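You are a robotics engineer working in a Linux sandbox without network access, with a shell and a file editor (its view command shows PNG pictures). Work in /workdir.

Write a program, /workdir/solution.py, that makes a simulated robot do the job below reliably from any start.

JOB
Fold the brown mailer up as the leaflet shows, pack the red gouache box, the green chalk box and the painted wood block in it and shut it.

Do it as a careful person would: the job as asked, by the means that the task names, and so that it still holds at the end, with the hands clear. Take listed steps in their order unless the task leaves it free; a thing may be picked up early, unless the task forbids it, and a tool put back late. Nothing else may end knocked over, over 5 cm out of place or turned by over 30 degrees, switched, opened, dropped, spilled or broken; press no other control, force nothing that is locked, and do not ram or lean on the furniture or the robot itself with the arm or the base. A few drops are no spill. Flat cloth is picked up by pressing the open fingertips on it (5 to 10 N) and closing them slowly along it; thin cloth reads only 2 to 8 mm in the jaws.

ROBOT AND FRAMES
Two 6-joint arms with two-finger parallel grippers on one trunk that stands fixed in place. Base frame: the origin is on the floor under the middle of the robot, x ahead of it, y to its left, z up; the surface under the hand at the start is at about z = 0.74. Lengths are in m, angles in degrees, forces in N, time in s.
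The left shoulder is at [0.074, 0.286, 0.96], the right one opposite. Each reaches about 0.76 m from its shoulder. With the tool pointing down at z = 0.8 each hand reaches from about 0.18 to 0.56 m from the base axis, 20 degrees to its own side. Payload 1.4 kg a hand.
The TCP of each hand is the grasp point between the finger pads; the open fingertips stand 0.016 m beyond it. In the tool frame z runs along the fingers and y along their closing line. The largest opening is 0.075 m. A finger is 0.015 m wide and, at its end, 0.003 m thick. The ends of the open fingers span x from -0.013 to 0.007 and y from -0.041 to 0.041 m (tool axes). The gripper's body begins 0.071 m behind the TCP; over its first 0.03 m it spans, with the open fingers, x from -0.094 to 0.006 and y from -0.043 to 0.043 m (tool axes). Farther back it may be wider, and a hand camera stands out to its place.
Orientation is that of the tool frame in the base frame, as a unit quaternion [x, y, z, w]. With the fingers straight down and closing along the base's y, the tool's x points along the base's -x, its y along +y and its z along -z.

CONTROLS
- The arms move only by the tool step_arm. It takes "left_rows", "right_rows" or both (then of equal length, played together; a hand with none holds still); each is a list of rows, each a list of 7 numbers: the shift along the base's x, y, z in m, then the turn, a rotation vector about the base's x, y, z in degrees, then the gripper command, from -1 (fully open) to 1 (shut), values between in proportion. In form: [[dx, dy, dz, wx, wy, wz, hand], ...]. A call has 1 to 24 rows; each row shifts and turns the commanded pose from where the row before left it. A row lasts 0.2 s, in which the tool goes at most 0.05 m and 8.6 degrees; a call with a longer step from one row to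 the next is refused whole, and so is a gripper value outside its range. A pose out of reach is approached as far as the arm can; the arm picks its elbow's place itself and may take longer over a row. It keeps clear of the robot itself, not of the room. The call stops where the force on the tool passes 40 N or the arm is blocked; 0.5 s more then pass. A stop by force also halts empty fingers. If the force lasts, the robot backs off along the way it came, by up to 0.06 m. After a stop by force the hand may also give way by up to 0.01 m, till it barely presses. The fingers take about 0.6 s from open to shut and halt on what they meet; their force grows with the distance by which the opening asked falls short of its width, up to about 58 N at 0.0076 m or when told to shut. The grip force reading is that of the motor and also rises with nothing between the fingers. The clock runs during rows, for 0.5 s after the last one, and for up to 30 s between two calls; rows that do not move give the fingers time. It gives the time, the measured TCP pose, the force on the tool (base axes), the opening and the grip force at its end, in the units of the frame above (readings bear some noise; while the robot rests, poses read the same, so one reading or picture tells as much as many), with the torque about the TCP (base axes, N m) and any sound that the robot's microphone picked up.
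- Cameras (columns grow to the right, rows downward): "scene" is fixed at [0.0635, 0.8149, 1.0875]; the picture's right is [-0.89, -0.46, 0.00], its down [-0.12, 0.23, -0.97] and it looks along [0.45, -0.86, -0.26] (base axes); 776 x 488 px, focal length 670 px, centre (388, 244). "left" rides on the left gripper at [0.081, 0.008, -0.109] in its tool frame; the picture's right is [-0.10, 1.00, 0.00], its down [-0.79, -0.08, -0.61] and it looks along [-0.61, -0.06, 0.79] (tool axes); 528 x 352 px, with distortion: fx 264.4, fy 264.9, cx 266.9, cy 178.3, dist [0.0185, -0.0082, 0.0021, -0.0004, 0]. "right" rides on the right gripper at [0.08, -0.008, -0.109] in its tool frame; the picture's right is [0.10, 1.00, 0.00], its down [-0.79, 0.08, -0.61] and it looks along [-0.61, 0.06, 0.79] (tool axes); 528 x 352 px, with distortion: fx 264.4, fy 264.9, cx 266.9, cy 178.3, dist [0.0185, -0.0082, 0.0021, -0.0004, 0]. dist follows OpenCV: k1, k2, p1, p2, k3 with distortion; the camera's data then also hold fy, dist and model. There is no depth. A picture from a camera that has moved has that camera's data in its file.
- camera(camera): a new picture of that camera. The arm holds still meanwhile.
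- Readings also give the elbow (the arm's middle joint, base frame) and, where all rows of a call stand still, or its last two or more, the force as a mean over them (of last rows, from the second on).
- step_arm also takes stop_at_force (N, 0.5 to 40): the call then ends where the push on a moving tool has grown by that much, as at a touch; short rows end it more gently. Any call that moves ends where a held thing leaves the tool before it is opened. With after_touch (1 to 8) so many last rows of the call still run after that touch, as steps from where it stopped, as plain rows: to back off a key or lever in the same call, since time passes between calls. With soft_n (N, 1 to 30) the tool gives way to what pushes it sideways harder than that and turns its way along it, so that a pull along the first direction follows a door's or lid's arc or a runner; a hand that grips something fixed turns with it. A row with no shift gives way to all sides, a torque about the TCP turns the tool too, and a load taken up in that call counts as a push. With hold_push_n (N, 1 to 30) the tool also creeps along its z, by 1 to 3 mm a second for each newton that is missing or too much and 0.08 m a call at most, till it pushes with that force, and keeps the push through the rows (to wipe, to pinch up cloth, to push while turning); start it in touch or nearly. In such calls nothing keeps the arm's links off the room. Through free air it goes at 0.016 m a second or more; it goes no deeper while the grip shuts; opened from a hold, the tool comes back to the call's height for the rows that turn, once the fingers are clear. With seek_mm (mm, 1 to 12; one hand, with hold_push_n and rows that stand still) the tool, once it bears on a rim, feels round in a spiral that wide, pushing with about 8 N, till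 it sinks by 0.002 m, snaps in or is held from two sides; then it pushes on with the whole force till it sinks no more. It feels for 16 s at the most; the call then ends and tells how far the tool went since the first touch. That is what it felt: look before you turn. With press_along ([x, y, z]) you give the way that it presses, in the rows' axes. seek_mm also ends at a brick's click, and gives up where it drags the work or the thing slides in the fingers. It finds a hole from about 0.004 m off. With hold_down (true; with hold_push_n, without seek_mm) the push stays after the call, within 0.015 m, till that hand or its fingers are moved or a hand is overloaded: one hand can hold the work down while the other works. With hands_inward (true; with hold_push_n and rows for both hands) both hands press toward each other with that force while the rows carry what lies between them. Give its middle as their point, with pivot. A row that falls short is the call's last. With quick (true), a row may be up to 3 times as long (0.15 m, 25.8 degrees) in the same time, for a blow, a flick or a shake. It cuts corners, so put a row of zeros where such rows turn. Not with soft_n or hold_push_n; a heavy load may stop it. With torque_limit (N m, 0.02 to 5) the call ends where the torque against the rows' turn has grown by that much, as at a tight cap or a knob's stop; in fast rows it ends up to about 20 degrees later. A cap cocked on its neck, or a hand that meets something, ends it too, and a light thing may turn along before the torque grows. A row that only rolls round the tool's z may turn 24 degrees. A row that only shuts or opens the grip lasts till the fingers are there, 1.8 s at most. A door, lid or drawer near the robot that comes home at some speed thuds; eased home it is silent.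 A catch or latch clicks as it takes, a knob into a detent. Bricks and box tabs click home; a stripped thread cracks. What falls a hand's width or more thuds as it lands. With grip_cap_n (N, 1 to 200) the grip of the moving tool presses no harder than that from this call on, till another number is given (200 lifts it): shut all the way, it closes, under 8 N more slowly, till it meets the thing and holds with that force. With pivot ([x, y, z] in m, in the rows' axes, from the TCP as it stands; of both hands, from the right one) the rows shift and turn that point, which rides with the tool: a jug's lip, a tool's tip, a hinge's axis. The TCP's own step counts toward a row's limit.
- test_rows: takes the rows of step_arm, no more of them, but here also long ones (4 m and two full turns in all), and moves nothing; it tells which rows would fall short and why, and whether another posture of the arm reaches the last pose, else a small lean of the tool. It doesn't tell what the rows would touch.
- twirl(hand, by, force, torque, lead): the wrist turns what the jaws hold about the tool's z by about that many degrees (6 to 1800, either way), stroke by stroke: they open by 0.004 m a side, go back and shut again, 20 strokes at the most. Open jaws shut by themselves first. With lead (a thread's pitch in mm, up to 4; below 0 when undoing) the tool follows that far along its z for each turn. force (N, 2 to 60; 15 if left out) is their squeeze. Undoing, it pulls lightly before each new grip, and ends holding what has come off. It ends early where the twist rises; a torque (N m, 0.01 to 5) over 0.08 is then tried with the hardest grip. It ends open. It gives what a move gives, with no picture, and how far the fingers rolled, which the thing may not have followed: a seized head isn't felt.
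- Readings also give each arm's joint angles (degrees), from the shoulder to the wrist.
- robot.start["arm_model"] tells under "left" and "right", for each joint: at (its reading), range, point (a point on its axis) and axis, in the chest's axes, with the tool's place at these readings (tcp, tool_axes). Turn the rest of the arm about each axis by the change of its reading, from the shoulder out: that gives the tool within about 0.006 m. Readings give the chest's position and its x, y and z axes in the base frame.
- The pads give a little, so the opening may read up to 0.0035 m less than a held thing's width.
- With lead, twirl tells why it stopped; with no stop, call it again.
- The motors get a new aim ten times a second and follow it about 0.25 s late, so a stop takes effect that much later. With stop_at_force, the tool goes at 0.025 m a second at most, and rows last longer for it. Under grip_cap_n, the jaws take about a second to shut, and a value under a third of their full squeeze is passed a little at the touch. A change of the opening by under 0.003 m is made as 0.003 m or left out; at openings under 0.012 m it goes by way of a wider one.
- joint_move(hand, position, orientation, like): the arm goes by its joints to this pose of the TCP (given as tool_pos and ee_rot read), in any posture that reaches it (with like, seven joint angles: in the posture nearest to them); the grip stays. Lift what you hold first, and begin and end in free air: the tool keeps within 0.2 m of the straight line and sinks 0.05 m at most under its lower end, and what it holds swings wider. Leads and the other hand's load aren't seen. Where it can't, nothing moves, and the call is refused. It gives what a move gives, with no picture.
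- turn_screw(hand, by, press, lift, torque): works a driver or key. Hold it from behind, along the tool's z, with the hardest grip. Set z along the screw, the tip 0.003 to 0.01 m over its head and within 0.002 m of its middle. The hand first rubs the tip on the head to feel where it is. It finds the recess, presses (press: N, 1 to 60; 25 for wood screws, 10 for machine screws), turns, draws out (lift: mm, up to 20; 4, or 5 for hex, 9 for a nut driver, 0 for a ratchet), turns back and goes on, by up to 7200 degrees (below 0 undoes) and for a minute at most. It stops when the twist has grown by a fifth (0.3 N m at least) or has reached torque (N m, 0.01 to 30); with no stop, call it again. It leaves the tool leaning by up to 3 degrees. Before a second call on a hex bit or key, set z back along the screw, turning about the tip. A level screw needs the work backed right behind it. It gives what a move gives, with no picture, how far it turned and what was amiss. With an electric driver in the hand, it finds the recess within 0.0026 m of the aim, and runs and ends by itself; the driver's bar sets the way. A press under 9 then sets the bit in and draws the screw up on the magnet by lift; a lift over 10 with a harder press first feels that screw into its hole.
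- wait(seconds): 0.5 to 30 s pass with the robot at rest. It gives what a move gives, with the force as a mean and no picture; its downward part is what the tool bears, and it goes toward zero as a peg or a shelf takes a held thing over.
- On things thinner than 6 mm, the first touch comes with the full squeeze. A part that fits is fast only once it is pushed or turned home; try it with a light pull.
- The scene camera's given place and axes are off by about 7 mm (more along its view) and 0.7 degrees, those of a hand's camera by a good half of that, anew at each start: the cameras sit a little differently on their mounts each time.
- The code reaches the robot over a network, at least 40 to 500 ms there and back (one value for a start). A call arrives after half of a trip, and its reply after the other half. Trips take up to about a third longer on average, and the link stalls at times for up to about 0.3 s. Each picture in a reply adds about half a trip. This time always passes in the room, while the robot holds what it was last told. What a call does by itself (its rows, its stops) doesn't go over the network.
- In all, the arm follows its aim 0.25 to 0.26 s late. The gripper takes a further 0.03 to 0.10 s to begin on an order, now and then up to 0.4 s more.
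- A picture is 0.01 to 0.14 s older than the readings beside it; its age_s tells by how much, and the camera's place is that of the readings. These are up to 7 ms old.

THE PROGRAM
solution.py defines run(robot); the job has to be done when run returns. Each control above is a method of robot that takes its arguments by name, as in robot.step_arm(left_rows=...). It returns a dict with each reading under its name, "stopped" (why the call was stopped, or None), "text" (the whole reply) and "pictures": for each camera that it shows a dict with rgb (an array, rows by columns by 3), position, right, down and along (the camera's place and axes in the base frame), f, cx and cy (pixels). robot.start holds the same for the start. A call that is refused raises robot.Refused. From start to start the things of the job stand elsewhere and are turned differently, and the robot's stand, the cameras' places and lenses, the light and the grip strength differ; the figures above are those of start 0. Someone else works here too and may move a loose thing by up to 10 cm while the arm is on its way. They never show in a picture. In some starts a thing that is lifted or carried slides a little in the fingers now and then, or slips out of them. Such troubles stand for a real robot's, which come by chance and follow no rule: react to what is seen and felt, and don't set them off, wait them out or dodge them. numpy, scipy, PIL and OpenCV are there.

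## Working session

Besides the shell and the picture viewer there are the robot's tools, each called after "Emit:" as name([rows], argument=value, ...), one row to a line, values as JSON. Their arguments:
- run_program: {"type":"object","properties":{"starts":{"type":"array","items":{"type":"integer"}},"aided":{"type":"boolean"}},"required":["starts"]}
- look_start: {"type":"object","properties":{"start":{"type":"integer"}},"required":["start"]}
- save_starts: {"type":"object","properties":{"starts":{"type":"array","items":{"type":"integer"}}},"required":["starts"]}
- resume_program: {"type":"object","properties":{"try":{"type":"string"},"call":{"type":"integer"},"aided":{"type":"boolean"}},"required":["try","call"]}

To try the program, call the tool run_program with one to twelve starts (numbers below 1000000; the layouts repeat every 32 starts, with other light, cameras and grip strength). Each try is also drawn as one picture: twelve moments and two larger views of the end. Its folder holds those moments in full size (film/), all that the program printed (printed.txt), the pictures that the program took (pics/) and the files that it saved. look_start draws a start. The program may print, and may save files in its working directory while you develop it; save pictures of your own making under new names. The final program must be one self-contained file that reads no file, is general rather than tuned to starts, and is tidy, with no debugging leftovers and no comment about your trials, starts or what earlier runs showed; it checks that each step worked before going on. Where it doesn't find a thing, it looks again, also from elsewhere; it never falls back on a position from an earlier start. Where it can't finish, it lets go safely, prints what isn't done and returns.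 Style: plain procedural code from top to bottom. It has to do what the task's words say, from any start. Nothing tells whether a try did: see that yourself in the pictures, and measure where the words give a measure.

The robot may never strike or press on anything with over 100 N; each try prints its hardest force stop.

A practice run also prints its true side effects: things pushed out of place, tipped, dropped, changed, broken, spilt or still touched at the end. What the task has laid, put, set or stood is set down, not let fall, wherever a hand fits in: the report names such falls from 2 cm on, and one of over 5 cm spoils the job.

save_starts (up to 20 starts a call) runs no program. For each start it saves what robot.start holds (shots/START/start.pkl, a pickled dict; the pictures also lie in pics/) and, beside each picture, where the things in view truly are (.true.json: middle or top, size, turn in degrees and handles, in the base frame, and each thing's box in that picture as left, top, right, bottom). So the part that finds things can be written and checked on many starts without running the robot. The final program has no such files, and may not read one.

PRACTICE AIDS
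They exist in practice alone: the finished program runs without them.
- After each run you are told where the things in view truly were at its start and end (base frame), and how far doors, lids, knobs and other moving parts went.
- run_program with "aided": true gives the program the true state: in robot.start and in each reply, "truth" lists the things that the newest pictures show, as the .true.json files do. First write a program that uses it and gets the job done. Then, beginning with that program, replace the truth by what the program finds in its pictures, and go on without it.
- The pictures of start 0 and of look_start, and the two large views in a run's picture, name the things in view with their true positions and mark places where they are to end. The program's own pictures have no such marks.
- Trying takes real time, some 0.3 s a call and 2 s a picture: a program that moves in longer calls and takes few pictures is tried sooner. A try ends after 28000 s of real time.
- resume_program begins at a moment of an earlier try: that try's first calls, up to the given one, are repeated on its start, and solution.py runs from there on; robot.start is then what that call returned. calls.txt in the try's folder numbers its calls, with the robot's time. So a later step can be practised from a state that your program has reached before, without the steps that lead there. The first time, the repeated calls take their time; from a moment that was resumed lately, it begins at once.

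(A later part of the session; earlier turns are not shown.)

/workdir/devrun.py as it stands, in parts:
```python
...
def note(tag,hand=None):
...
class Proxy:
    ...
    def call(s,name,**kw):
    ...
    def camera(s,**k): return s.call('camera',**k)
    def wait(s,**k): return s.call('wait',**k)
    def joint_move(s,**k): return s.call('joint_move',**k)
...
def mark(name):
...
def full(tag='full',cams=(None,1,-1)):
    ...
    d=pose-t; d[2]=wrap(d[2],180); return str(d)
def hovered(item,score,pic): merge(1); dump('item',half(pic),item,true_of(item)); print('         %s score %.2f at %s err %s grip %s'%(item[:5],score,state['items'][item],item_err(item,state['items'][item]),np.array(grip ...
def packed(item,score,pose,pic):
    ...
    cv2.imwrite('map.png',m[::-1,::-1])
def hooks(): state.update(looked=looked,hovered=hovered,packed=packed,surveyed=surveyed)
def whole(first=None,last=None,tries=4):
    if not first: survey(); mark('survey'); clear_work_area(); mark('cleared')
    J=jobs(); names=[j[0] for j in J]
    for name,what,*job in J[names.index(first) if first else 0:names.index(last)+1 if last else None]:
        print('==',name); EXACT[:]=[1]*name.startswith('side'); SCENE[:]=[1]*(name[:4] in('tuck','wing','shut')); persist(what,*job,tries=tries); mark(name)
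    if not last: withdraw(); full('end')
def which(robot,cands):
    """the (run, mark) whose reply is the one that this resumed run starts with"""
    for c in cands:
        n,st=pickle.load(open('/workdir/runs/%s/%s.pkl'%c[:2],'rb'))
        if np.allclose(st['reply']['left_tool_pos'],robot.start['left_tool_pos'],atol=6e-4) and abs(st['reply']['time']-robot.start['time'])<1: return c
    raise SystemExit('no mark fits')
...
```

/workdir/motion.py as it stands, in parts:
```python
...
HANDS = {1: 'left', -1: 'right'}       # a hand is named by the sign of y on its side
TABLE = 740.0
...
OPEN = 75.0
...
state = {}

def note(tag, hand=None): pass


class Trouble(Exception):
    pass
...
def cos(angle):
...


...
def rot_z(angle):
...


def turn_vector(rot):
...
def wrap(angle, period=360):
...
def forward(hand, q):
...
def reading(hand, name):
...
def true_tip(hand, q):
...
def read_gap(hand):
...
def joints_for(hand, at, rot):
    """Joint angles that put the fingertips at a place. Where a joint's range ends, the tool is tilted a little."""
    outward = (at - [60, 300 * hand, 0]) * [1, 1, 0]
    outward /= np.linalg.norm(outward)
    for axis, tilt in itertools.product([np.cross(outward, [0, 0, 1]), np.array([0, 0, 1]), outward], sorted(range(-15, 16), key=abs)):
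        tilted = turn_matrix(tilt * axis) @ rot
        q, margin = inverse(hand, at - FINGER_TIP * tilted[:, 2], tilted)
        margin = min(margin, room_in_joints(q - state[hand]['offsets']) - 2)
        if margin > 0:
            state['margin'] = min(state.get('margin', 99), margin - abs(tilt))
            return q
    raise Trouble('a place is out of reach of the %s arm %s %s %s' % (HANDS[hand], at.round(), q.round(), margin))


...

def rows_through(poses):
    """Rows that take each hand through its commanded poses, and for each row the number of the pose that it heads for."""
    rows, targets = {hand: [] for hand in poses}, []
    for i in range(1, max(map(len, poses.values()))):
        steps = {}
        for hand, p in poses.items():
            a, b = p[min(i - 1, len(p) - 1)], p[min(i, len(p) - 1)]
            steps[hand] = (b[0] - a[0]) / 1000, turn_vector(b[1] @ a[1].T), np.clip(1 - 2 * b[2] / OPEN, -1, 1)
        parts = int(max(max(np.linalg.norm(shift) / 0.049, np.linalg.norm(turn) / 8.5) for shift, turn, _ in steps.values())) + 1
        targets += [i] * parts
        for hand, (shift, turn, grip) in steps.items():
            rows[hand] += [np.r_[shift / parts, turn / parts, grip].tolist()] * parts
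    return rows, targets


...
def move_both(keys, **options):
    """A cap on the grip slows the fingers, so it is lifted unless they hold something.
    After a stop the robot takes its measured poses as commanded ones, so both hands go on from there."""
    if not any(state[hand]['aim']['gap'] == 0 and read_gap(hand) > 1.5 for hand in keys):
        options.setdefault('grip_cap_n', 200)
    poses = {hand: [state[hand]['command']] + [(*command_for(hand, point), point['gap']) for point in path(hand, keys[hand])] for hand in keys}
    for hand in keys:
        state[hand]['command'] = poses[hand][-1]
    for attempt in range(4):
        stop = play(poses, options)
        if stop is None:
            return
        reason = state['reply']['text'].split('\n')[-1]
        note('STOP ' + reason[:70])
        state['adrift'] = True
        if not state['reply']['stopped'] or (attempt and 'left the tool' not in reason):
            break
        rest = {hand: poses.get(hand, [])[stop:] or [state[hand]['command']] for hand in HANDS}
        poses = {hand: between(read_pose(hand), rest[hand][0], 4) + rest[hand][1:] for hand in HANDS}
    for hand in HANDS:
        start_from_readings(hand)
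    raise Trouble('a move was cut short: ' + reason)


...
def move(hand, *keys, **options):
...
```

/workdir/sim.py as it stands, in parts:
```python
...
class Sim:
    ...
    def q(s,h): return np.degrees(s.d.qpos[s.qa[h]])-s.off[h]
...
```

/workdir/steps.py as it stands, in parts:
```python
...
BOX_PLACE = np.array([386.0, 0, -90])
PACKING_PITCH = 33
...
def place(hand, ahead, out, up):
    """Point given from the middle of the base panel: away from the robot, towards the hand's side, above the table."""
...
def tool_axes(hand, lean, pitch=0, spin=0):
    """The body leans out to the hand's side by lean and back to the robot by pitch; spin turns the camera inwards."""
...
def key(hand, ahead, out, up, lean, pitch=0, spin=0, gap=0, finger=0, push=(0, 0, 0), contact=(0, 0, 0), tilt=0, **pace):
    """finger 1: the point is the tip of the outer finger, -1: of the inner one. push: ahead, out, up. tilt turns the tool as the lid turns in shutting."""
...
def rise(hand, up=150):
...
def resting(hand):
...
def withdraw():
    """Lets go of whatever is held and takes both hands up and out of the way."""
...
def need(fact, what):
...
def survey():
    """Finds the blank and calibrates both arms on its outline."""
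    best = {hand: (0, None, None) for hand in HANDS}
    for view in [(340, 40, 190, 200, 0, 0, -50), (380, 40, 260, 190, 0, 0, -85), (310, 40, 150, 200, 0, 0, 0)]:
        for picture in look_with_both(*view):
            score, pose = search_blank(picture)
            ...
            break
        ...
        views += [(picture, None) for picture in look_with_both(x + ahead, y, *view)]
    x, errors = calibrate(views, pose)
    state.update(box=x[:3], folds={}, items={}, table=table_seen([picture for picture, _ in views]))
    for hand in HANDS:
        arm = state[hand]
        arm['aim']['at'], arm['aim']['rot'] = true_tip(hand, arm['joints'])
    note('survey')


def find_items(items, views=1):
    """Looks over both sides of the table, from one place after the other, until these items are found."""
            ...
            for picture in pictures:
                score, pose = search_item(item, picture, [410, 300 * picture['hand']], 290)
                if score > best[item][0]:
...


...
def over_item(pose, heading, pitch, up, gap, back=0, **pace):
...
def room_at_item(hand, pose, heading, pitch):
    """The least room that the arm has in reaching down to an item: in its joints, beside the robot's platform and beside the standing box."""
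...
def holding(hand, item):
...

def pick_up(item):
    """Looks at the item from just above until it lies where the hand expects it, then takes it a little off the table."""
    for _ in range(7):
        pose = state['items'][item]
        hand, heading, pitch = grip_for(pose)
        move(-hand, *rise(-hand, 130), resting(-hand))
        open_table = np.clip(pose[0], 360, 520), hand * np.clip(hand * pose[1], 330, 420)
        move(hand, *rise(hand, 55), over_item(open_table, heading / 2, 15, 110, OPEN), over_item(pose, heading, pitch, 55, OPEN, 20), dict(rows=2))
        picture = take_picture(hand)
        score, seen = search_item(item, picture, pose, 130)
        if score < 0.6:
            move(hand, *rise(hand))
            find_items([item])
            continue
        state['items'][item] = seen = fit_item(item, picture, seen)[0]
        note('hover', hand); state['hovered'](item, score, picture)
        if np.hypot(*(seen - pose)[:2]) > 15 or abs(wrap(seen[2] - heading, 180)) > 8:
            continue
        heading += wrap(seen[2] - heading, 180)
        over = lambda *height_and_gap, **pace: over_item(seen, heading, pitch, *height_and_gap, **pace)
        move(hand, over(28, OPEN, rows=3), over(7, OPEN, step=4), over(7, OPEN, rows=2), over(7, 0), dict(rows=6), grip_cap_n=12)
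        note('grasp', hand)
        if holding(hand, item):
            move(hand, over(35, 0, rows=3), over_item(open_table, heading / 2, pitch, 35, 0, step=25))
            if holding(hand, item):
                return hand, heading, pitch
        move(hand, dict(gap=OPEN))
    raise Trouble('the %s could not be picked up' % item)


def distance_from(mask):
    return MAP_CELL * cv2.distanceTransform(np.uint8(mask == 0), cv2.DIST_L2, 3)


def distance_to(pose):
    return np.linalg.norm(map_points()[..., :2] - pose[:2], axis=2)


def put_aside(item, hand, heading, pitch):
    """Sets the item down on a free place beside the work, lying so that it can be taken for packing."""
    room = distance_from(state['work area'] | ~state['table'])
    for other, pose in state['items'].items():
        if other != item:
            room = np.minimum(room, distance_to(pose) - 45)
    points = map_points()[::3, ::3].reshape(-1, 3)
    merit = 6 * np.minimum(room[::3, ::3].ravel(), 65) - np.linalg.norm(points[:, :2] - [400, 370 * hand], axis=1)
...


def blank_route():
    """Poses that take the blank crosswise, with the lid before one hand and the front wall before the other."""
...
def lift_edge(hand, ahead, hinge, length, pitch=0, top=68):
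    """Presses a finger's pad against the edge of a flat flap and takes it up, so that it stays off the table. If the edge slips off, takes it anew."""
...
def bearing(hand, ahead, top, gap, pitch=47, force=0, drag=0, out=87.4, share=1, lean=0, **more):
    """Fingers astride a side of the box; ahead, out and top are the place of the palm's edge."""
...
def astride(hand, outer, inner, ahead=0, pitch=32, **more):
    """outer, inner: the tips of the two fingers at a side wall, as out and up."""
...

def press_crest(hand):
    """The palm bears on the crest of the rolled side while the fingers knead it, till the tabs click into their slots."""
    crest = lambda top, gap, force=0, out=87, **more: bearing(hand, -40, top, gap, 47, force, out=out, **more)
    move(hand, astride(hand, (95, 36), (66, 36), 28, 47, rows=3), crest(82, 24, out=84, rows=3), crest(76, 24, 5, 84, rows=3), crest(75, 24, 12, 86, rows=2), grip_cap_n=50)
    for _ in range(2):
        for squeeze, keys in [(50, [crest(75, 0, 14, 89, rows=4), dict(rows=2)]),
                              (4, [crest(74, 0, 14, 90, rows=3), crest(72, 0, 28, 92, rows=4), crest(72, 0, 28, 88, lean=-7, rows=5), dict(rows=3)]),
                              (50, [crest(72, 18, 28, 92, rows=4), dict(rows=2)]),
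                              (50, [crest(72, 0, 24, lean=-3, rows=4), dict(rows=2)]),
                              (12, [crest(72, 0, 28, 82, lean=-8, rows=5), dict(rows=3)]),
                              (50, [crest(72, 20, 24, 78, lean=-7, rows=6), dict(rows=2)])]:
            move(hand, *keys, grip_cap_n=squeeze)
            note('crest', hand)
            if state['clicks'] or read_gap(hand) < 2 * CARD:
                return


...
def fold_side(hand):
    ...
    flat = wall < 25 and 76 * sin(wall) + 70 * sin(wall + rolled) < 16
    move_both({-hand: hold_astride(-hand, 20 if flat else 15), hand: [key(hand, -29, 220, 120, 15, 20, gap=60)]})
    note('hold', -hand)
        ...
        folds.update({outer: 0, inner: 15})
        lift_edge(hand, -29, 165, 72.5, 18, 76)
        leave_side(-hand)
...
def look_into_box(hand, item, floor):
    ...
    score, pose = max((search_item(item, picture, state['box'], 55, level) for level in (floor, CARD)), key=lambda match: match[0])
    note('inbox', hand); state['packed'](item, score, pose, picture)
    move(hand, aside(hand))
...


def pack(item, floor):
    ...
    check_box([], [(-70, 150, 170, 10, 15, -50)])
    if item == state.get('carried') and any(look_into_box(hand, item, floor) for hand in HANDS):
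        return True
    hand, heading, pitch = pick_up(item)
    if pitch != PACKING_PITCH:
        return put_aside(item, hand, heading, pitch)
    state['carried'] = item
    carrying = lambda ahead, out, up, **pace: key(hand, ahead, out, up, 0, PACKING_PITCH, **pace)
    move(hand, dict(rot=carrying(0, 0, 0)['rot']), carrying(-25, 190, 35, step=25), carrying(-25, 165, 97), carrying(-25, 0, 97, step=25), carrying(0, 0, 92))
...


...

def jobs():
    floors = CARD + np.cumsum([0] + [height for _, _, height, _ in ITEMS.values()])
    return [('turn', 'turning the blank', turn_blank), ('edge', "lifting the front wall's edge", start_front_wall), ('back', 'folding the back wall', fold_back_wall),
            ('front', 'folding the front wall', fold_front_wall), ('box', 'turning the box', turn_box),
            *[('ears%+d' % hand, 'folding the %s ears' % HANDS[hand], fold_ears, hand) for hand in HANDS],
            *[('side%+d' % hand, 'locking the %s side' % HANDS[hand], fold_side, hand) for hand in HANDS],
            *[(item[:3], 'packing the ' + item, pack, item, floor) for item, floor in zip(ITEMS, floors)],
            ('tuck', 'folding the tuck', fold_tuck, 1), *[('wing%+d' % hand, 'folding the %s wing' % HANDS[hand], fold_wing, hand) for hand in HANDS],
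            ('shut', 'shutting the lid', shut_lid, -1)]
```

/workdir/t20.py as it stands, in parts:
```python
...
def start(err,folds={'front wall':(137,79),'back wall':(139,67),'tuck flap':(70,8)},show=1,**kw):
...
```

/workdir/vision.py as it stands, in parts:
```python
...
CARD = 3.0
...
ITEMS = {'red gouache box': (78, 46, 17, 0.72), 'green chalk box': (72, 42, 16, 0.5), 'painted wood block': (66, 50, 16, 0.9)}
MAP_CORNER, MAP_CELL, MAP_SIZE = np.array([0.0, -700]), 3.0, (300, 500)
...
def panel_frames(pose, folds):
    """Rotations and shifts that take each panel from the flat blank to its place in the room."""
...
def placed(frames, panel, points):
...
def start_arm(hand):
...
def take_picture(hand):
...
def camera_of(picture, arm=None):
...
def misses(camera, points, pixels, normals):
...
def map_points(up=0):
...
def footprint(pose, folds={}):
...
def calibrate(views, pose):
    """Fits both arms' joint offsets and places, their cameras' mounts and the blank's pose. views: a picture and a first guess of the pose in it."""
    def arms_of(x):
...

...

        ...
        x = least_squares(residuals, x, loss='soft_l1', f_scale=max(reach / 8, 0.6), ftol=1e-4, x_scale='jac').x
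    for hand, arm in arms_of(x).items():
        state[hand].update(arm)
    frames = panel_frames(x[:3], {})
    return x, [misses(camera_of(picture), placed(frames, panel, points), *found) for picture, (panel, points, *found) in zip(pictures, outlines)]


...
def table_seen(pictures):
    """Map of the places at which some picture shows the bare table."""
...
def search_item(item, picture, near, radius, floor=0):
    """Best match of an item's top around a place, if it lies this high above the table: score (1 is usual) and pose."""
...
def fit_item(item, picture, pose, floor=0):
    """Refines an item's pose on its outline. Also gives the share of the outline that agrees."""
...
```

```bash
cd /workdir && cp steps.py steps_063.py && cat > ed.py <<'E'
import re
class File:
    def __init__(f,n): f.n=n; f.s=open(n).read()
    def rep(f,a,b):
        assert f.s.count(a)==1,(f.s.count(a),a); f.s=f.s.replace(a,b)
    def fn(f,name,new):
        m=re.search(r'^def %s\(.*?(?=^def |\Z)'%name,f.s,re.S|re.M); f.s=(f.s[:m.start()]+(new.strip('\n')+'\n\n\n' if new else '')+f.s[m.end():]).rstrip('\n')+'\n'
    def save(f): open(f.n,'w').write(f.s)
E
cat > p.py <<'E'
from ed import *
M,V,S=File('motion.py'),File('vision.py'),File('steps.py')
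M.rep('''def rows_through(poses):''','''def step_between(first, last):
    return np.r_[(last[0] - first[0]) / 1000, turn_vector(last[1] @ first[1].T), np.clip(1 - 2 * last[2] / OPEN, -1, 1)]


def in_reach(hand, *points):
    """Asks the robot whether the hand keeps clear of its body through these places, even if it comes a little nearer."""
    arm = state[hand]
    try:
        joints = [joints_for(hand, point['at'] - arm['shift'] - [8, 0, 0], point['rot']) - arm['offsets'] for point in points]
        poses = [arm['command']] + [(*forward(hand, q), OPEN) for q in joints]
        rows = [step_between(*pair).tolist() for pair in zip(poses, poses[1:])]
        return 'fall short' not in state['robot'].test_rows(**{HANDS[hand] + '_rows': rows})['text']
    except (Trouble, state['robot'].Refused):
        return False


def rows_through(poses):''')
M.rep('''        steps = {}
        for hand, p in poses.items():
            a, b = p[min(i - 1, len(p) - 1)], p[min(i, len(p) - 1)]
            steps[hand] = (b[0] - a[0]) / 1000, turn_vector(b[1] @ a[1].T), np.clip(1 - 2 * b[2] / OPEN, -1, 1)
        parts = int(max(max(np.linalg.norm(shift) / 0.049, np.linalg.norm(turn) / 8.5) for shift, turn, _ in steps.values())) + 1
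        targets += [i] * parts
        for hand, (shift, turn, grip) in steps.items():
            rows[hand] += [np.r_[shift / parts, turn / parts, grip].tolist()] * parts
''','''        steps = {hand: step_between(own[min(i - 1, len(own) - 1)], own[min(i, len(own) - 1)]) for hand, own in poses.items()}
        parts = int(max(max(np.linalg.norm(step[:3]) / 0.049, np.linalg.norm(step[3:6]) / 8.5) for step in steps.values())) + 1
        targets += [i] * parts
        for hand, step in steps.items():
            rows[hand] += [np.r_[step[:6] / parts, step[6]].tolist()] * parts
''')
M.rep('''        reason = state['reply']['text'].split('\\n')[-1]
''','''        reason = state['reply']['text'].split('\\n')[-1] if state['reply']['stopped'] else 'out of reach'
''')
M.rep("""raise Trouble('a place is out of reach of the %s arm %s %s %s' % (HANDS[hand], at.round(), q.round(), margin))""","""raise Trouble('a place is out of reach of the %s arm' % HANDS[hand])""")
V.rep('''    """Fits both arms' joint offsets and places, their cameras' mounts and the blank's pose. views: a picture and a first guess of the pose in it."""''',
'''    """Fits the blank's pose and both arms' joint offsets, places and camera mounts. views: a picture and a first guess of the pose in it.
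    Also gives for each picture the number of outline points that agree."""''')
V.rep('''    for hand, arm in arms_of(x).items():
        state[hand].update(arm)
    frames = panel_frames(x[:3], {})
    return x, [misses(camera_of(picture), placed(frames, panel, points), *found) for picture, (panel, points, *found) in zip(pictures, outlines)]
''','''    frames, arms = panel_frames(x[:3], {}), arms_of(x)
    return x[:3], arms, [(abs(misses(camera_of(picture, arms[picture['hand']]), placed(frames, panel, points), *found)) < 2).sum()
                         for picture, (panel, points, *found) in zip(pictures, outlines)]
''')
S.fn('persist','')
S.rep('''    x, errors = calibrate(views, pose)
    state.update(box=x[:3], folds={}, items={}, table=table_seen([picture for picture, _ in views]))
    for hand in HANDS:
        arm = state[hand]
        arm['aim']['at'], arm['aim']['rot'] = true_tip(hand, arm['joints'])
    note('survey')
''','''    pose, arms, agreeing = calibrate(views, pose)
    note('agree %s' % np.array(agreeing))
    need(np.percentile(agreeing, 30) > 20, 'the pictures of the flat mailer do not agree')
    for hand, arm in arms.items():
        state[hand].update(arm)
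        state[hand]['aim']['at'], state[hand]['aim']['rot'] = true_tip(hand, state[hand]['joints'])
    state.update(box=pose, folds={}, items={}, table=table_seen([picture for picture, _ in views]))
    note('survey')
    return True
''')
S.rep("[410, 300 * picture['hand']], 290)","[430, 320 * picture['hand']], 310)")
S.fn('grip_for','''
def room_for_fingers(item, heading):
    """The least distance of the open fingertips from the other items on the table."""
    tips = state['items'][item][:2] + np.outer([1, -1], rot_z(heading)[:2, 1]) * (OPEN / 2 + 2)
    return min([(abs((tips - pose[:2]) @ rot_z(pose[2])[:2, :2]) - np.divide(ITEMS[other][:2], 2)).max(1).min()
                for other, pose in state['items'].items() if other != item], default=OPEN)


def open_table(hand, pose):
    return np.clip(pose[0], 360, 520), hand * np.clip(hand * pose[1], 330, 420)


def way_to_item(hand, pose, heading, pitch):
    return [over_item(open_table(hand, pose), heading / 2, 15, 110, OPEN), over_item(pose, heading, pitch, 55, OPEN, 20)]


def grip_for(hand, item):
    """Heading and pitch for taking an item by its long sides, with the pitch for packing if there is room. None if no grip fits."""
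    pose = state['items'][item]
    if room_for_fingers(item, pose[2]) < 7:
        return None
    grips = [(pitch, room_at_item(hand, pose, heading, pitch), heading) for pitch in range(PACKING_PITCH, -30, -6) for heading in wrap(pose[2] + np.array([0, 180]))]
    for pitch, room, heading in sorted(grips, reverse=True):
        if room > 0 and in_reach(hand, *way_to_item(hand, pose, heading, pitch), over_item(pose, heading, pitch, 7, OPEN)):
            return heading, pitch


def distance_from(mask):
    return MAP_CELL * cv2.distanceTransform(np.uint8(mask == 0), cv2.DIST_L2, 3)


def distance_to(pose):
    return np.linalg.norm(map_points()[..., :2] - pose[:2], axis=2)


def free_spot(hand, item, pitch):
    """A place beside the work at which the item can be set down with this pitch, and taken again for packing."""
    room = distance_from(state['work area'] | ~state['table'])
    for other, pose in state['items'].items():
        if other != item:
            room = np.minimum(room, distance_to(pose) - 45)
    points = map_points()[::3, ::3].reshape(-1, 3)
    merit = 6 * np.minimum(room[::3, ::3].ravel(), 65) - np.linalg.norm(points[:, :2] - [400, 370 * hand], axis=1)
    for spot in points[np.argsort(-merit)[:1500]] * [1, 1, 0]:
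        if min(room_at_item(hand, spot, 0, tilt) for tilt in (pitch, PACKING_PITCH)) > 4 and in_reach(hand, *way_to_item(hand, spot, 0, PACKING_PITCH)):
            return spot
    return np.array([400, 370 * hand, 0])


def slide_item(hand, item):
    """Where no grip fits, the shut fingertips press on the item and slide it towards a free place."""
    pose, top = state['items'][item], TABLE + ITEMS[item][2]
    way = (free_spot(hand, item, PACKING_PITCH) - pose)[:2]
    way /= np.linalg.norm(way) + 1
    waiting = over_item(open_table(hand, pose), 0, 15, 110, 0)
    touch = lambda rot, along, up, push=(0, 0, 0), **pace: dict(at=np.r_[pose[:2] + along * way, top + up], rot=rot, push=push, **pace)
    for pitch, spin in itertools.product((10, -10, 30, -25, 50, -40), (0, 45, -45, 85, -85)):
        rot = tool_axes(hand, 0, pitch, spin)
        if in_reach(hand, waiting, touch(rot, 60, 45), touch(rot, 8, 30), touch(rot, 8, -12), touch(rot, 80, -12)):
            move(hand, *rise(hand, 55), waiting, touch(rot, 60, 45), touch(rot, 8, 30), touch(rot, 8, 10, rows=3), touch(rot, 8, 0, step=3), touch(rot, 8, 0, (0, 0, -6), rows=3),
                 touch(rot, 20, 0, (*2.5 * way, -6), step=4), touch(rot, 80, 0, (*2.5 * way, -6), step=8), touch(rot, 80, 0, rows=4), touch(rot, 80, 45), waiting)
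            note('slid', hand)
            return
    raise Trouble('the %s is out of reach' % item)
''')
S.fn('pick_up','''
def pick_up(item):
    """Looks at the item from just above until it lies where the hand expects it, then takes it a little off the table."""
    for _ in range(8):
        pose = state['items'][item]
        hand = 1 if pose[1] > 0 else -1
        move(-hand, *rise(-hand, 130), resting(-hand))
        grip = grip_for(hand, item)
        if not grip:
            slide_item(hand, item)
            find_items([item])
            continue
        heading, pitch = grip
        move(hand, *rise(hand, 55), *way_to_item(hand, pose, heading, pitch), dict(rows=2))
        picture = take_picture(hand)
        score, seen = search_item(item, picture, pose, 130)
        if score < 0.6:
            note('lost %.2f' % score)
            move(hand, way_to_item(hand, pose, heading, pitch)[0])
            find_items([item])
            continue
        state['items'][item] = seen = fit_item(item, picture, seen)[0]
        note('hover', hand); state['hovered'](item, score, picture, grip)
        if np.hypot(*(seen - pose)[:2]) > 15 or abs(wrap(seen[2] - heading, 180)) > 8:
            continue
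        heading += wrap(seen[2] - heading, 180)
        over = lambda *height_and_gap, **pace: over_item(seen, heading, pitch, *height_and_gap, **pace)
        move(hand, over(28, OPEN, rows=3), over(7, OPEN, step=4), over(7, OPEN, rows=2), over(7, 0), dict(rows=6), grip_cap_n=12)
        note('grasp', hand)
        if holding(hand, item):
            move(hand, over(35, 0, rows=3), over_item(open_table(hand, pose), heading / 2, pitch, 35, 0, step=25))
            if holding(hand, item):
                return hand, pitch
        note('missed', hand)
        move(hand, dict(gap=OPEN))
    raise Trouble('the %s could not be picked up' % item)
''')
# drop the old copies of the two distance helpers
a=S.s.rindex('def distance_from(mask):'); b=S.s.index('def put_aside(')
S.s=S.s[:a]+S.s[b:]
S.fn('put_aside','''
def put_aside(item, hand, pitch):
    """Sets the item down on a free place beside the work, lying so that it can be taken for packing."""
    spot = free_spot(hand, item, pitch)
    move(hand, over_item(spot, 0, pitch, 35, 0, step=25))
    carried = holding(hand, item)
    move(hand, over_item(spot, 0, pitch, 16, 0, rows=2), over_item(spot, 0, pitch, 5, 0, step=3), dict(rows=2), dict(gap=OPEN), over_item(spot, 0, pitch, 120, OPEN))
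    note('parked', hand)
    state['items'][item] = spot
    if not carried:
        find_items([item])
    return carried
''')
S.fn('clear_work_area','''
def mark_work_area():
    """Finds how far the table is free, and what part of it the folding needs."""
    x, y, _ = np.moveaxis(map_points(), -1, 0)
    state['edge'] = x[cv2.erode(np.uint8(state['table']), np.ones((7, 15))).sum(1) > 20].min() - 3 * MAP_CELL
    state['table'] |= (footprint(state['box']) > 0) | (np.min([distance_to(pose) for pose in state['items'].values()], 0) < 70)
    state['table'] = cv2.morphologyEx(np.uint8(state['table']), cv2.MORPH_CLOSE, np.ones((13, 13))) * (x > state['edge']) > 0
    state['far'] = x[~state['table'] & (x > 560) & (abs(y - 20) < 170)].min(initial=800) - 15
    state['lid_hand'] = 1 if cos(state['box'][2]) > 0 else -1
    state['work area'] = sum(footprint(pose) for pose in blank_route()) + (distance_to(BOX_PLACE) < 245) + ((abs(x - 385) < 80) & (abs(y) < 285)) > 0
    state['surveyed']()


def clear_work_area(margin=55):
    find_items(ITEMS, views=2)
    if 'work area' not in state:
        mark_work_area()
    room = distance_from(state['work area'])
    return all([put_aside(item, *pick_up(item)) for item in ITEMS if room[distance_to(state['items'][item]) < MAP_CELL].min(initial=margin) < margin])
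''')
S.rep("lift_edge(hand, -29, 165, 72.5, 18, 76)","lift_edge(hand, -8, 165, 72.5, 18, 76)")
S.rep("hand: [key(hand, -29, 220, 120, 15, 20, gap=60)]","hand: [key(hand, -15, 220, 120, 15, 20, gap=60)]")
S.fn('press_crest','''
def press_crest(hand):
    """The palm bears on the crest of the rolled side while the fingers knead it, till the tabs click into their slots."""
    crest = lambda top, gap, force=0, out=87, **more: bearing(hand, -40, top + relief, gap, 47, force, out=out, **more)
    relief = 0
    move(hand, astride(hand, (95, 36), (66, 36), 28, 47, rows=3), crest(82, 24, out=84, rows=3), crest(76, 24, 5, 84, rows=3), crest(75, 24, 12, 86, rows=2), grip_cap_n=50)
    # squeeze, then for each stroke: top, gap, force, out, lean, rows
    kneading = [(50, (75, 0, 14, 89, 0, 4)), (4, (74, 0, 14, 90, 0, 3), (72, 0, 28, 92, 0, 4), (72, 0, 28, 88, -7, 5)), (50, (72, 18, 28, 92, 0, 4)),
                (50, (72, 0, 24, 87, -3, 4)), (12, (72, 0, 28, 82, -8, 5)), (50, (72, 20, 24, 78, -7, 6))]
    for squeeze, *strokes in 2 * kneading:
        move(hand, *[crest(*shape, lean=lean, rows=rows) for *shape, lean, rows in strokes], dict(rows=2 if squeeze == 50 else 3), grip_cap_n=squeeze)
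        note('crest', hand)
        if state['clicks'] or read_gap(hand) < 2 * CARD:
            return
        relief += max(0, reading(hand, 'contact_force')[2] - 29)
''')
S.rep('''    hand, heading, pitch = pick_up(item)
    if pitch != PACKING_PITCH:
        return put_aside(item, hand, heading, pitch)
    state['carried'] = item
''','''    hand, pitch = pick_up(item)
    if pitch != PACKING_PITCH:
        put_aside(item, hand, pitch)
        return False
    state['carried'] = item
''')
S.rep("for other, pose in state['items'].items() if other != item], default=OPEN)","for other, pose in other_items(item).items()], default=OPEN)")
S.rep('''    for other, pose in state['items'].items():
        if other != item:
            room = np.minimum(room, distance_to(pose) - 45)
''','''    for pose in other_items(item).values():
        room = np.minimum(room, distance_to(pose) - 45)
''')
S.rep('''def room_for_fingers(item, heading):''','''def other_items(item):
    return {other: pose for other, pose in state['items'].items() if other != item and other not in state['packed']}


def room_for_fingers(item, heading):''')
S.rep("state['packed'](item, score, pose, picture)","state['boxed'](item, score, pose, picture)")
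S.rep("    state['carried'] = item\n","    state['packed'].add(item)\n")
S.rep("if item == state.get('carried') and any(","if item in state['packed'] and any(")
S.rep("folds={}, items={}, table=","folds={}, items={}, packed=set(), table=")
S.fn('jobs','''
def jobs():
    floors = CARD + np.cumsum([0] + [height for _, _, height, _ in ITEMS.values()])
    return [('finding the mailer', survey), ('making room on the table', clear_work_area), ('turning the blank', turn_blank),
            ("lifting the front wall's edge", start_front_wall), ('folding the back wall', fold_back_wall), ('folding the front wall', fold_front_wall),
            ('turning the box', turn_box),
            *[('folding the %s ears' % HANDS[hand], fold_ears, hand) for hand in HANDS],
            *[('locking the %s side' % HANDS[hand], fold_side, hand) for hand in HANDS],
            *[('packing the ' + item, pack, item, floor) for item, floor in zip(ITEMS, floors)],
            ('folding the tuck', fold_tuck, 1),
            *[('folding the %s wing' % HANDS[hand], fold_wing, hand) for hand in HANDS],
            ('shutting the lid', shut_lid, -1)]


def persist(step, *arguments):
    """A step looks first, does what is still missing and tells whether it found its work done. If it keeps failing, an item may have got in its way."""
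    for attempt in range(10):
        try:
            if attempt == 5 and 'work area' in state and not state['packed']:
                withdraw()
                clear_work_area(30)
            if step(*arguments):
                return True
        except (Trouble, state['robot'].Refused) as trouble:
            print('Trying again:', trouble)
            withdraw()
    return False


def run(robot):
    state.update(robot=robot, reply=robot.start)
    for hand in HANDS:
        start_arm(hand)
    left = jobs()
    while left and persist(*left[0][1:]):
        print('Done:', left.pop(0)[0])
    withdraw()
    if left:
        print('Not done:', ', '.join(what for what, *_ in left))
''')
for f in M,V,S: f.save()
D=File('devrun.py')
D.rep("def hovered(item,score,pic):","def hovered(item,score,pic,grip):"); D.rep("np.array(grip_for(state['items'][item]))","np.array(grip)")
D.rep("packed=packed,","boxed=packed,")
D.rep("    def wait(s,**k)","    def test_rows(s,**k): return s.call('test_rows',**k)\n    def wait(s,**k)")
a=D.s.index("def whole("); b=D.s.index("def which(")
D.s=D.s[:a]+'''TAGS='survey cleared turn edge back front box ears+1 ears-1 side+1 side-1 red gre pai tuck wing+1 wing-1 shut'.split()
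def whole(first=None,last=None,tries=None):
    for name,(what,*job) in list(zip(TAGS,jobs()))[TAGS.index(first) if first else 0:TAGS.index(last)+1 if last else None]:
        print('==',name); EXACT[:]=[1]*name.startswith('side'); SCENE[:]=[1]*(name[:4] in('tuck','wing','shut')); need(persist(*job),what); mark(name)
    if not last: withdraw(); full('end')
'''+D.s[b:]
D.save()
E
python3 p.py && cat > build.py <<'E'
"""motion.py + vision.py + steps.py -> final.py (no dev hooks)"""
import re,ast
parts=[open(n+'.py').read() for n in('motion','vision','steps')]
s='\n\n'.join(parts)
s=re.sub(r'^(import|from) .*\n','',s,flags=re.M)
s=s.replace("def note(tag, hand=None): pass\n\n\n","")
s=re.sub(r"^ *(note\(|state\['(surveyed|margin|found)'\]|pose, folds = state\['looked'\]).*\n",'',s,flags=re.M)
head=open('head.txt').read()
s=head+'\n'+s.lstrip('\n')
s=re.sub(r'\n{4,}','\n\n\n',s); s=re.sub(r'\n\n\n([A-Z_]+ = )',r'\n\n\n\1',s)
ast.parse(s); assert not re.search(r"note\(|hovered|boxed|looked'|open\(",s)
open('final.py','w').write(s); print(len(s.split('\n')),'lines, longest',max(map(len,s.split('\n'))))
E
cat > head.txt <<'E'
"""Folds the mailer as its leaflet shows, packs the three items in it and shuts it.

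Lengths are in mm, angles in degrees and forces in N. The file has three parts: moving the soft arms,
finding the mailer and the items in the hand cameras' pictures, and the steps of the job.
"""
import itertools
import re

import cv2
import numpy as np
from scipy.ndimage import map_coordinates
from scipy.optimize import least_squares
from scipy.spatial.transform import Rotation
E
python3 build.py; grep -n "def step_arm\|def joint_move\|def wait\|def camera\|Refused" sim.py | head; python3 -m pyflakes final.py 2>&1 | head
```

```text
1538 lines, longest 180
42:class Refused(Exception): pass
44:    Refused=Refused
160:    def step_arm(s,left_rows=None,right_rows=None,grip_cap_n=None,stop_at_force=None):
165:                if np.linalg.norm(x[:3])>.05 or np.linalg.norm(x[3:6])>8.6 or abs(x[6])>1: raise Refused('row too long')
177:    def joint_move(s,**k): return s.wait(.5)
178:    def wait(s,seconds): s.run(seconds); return s.reply()
179:    def camera(s,camera):
python3.13: No module named pyflakes
```

```bash
cd /workdir; ls; wc -l motion.py vision.py steps.py devrun.py sim.py head.txt build.py
```

```text
__pycache__
acts.py
avg.py
body.py
build.py
cal1.py
cal10.py
cal2.py
cal3.py
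cal4.py
cal5.py
cal6.py
cal7.py
cal8.py
cal9.py
cal_obs.pkl
clr.py
col.py
dev.py
devrun.py
dry.py
drys
ed.py
env.py
exp1.py
exp2.py
exp3.py
exp4.py
final.py
fing.py
fing2.py
fit0.py
flaps.pkl
fr.py
fr2.py
g1.py
g2.py
geo.py
gre.pkl
guard.py
head.txt
in1.py
in2.py
it1.py
it2.py
it3.py
it4.py
k1.py
k2.py
kin0.py
lag.py
last
lk.py
lk2.py
lk3.py
loc.py
motion.py
motion_062.py
motion_v1.py
mv1.py
p.py
pai.pkl
par
pics
plot.py
rect.py
red.pkl
runs
seg
sheet.py
shots
shut.pkl
sim.py
solution.py
start0
states
steps.py
steps_062.py
steps_063.py
steps_v1.py
summ
t1.py
t10.py
t11.py
t12.py
t13.py
t14.py
t1b.py
t2.py
t20.py
t21.py
t22.py
t23.py
t24.py
t25.py
t3.py
t4.py
t5.py
t6.py
t7.py
t8.py
t9.py
tuck.pkl
v
vision.py
vision_062.py
vision_v1.py
vt.py
vt2.py
wing+1.pkl
wing-1.pkl
   262 motion.py
   408 vision.py
   931 steps.py
   176 devrun.py
   232 sim.py
    13 head.txt
    12 build.py
  2034 total
```

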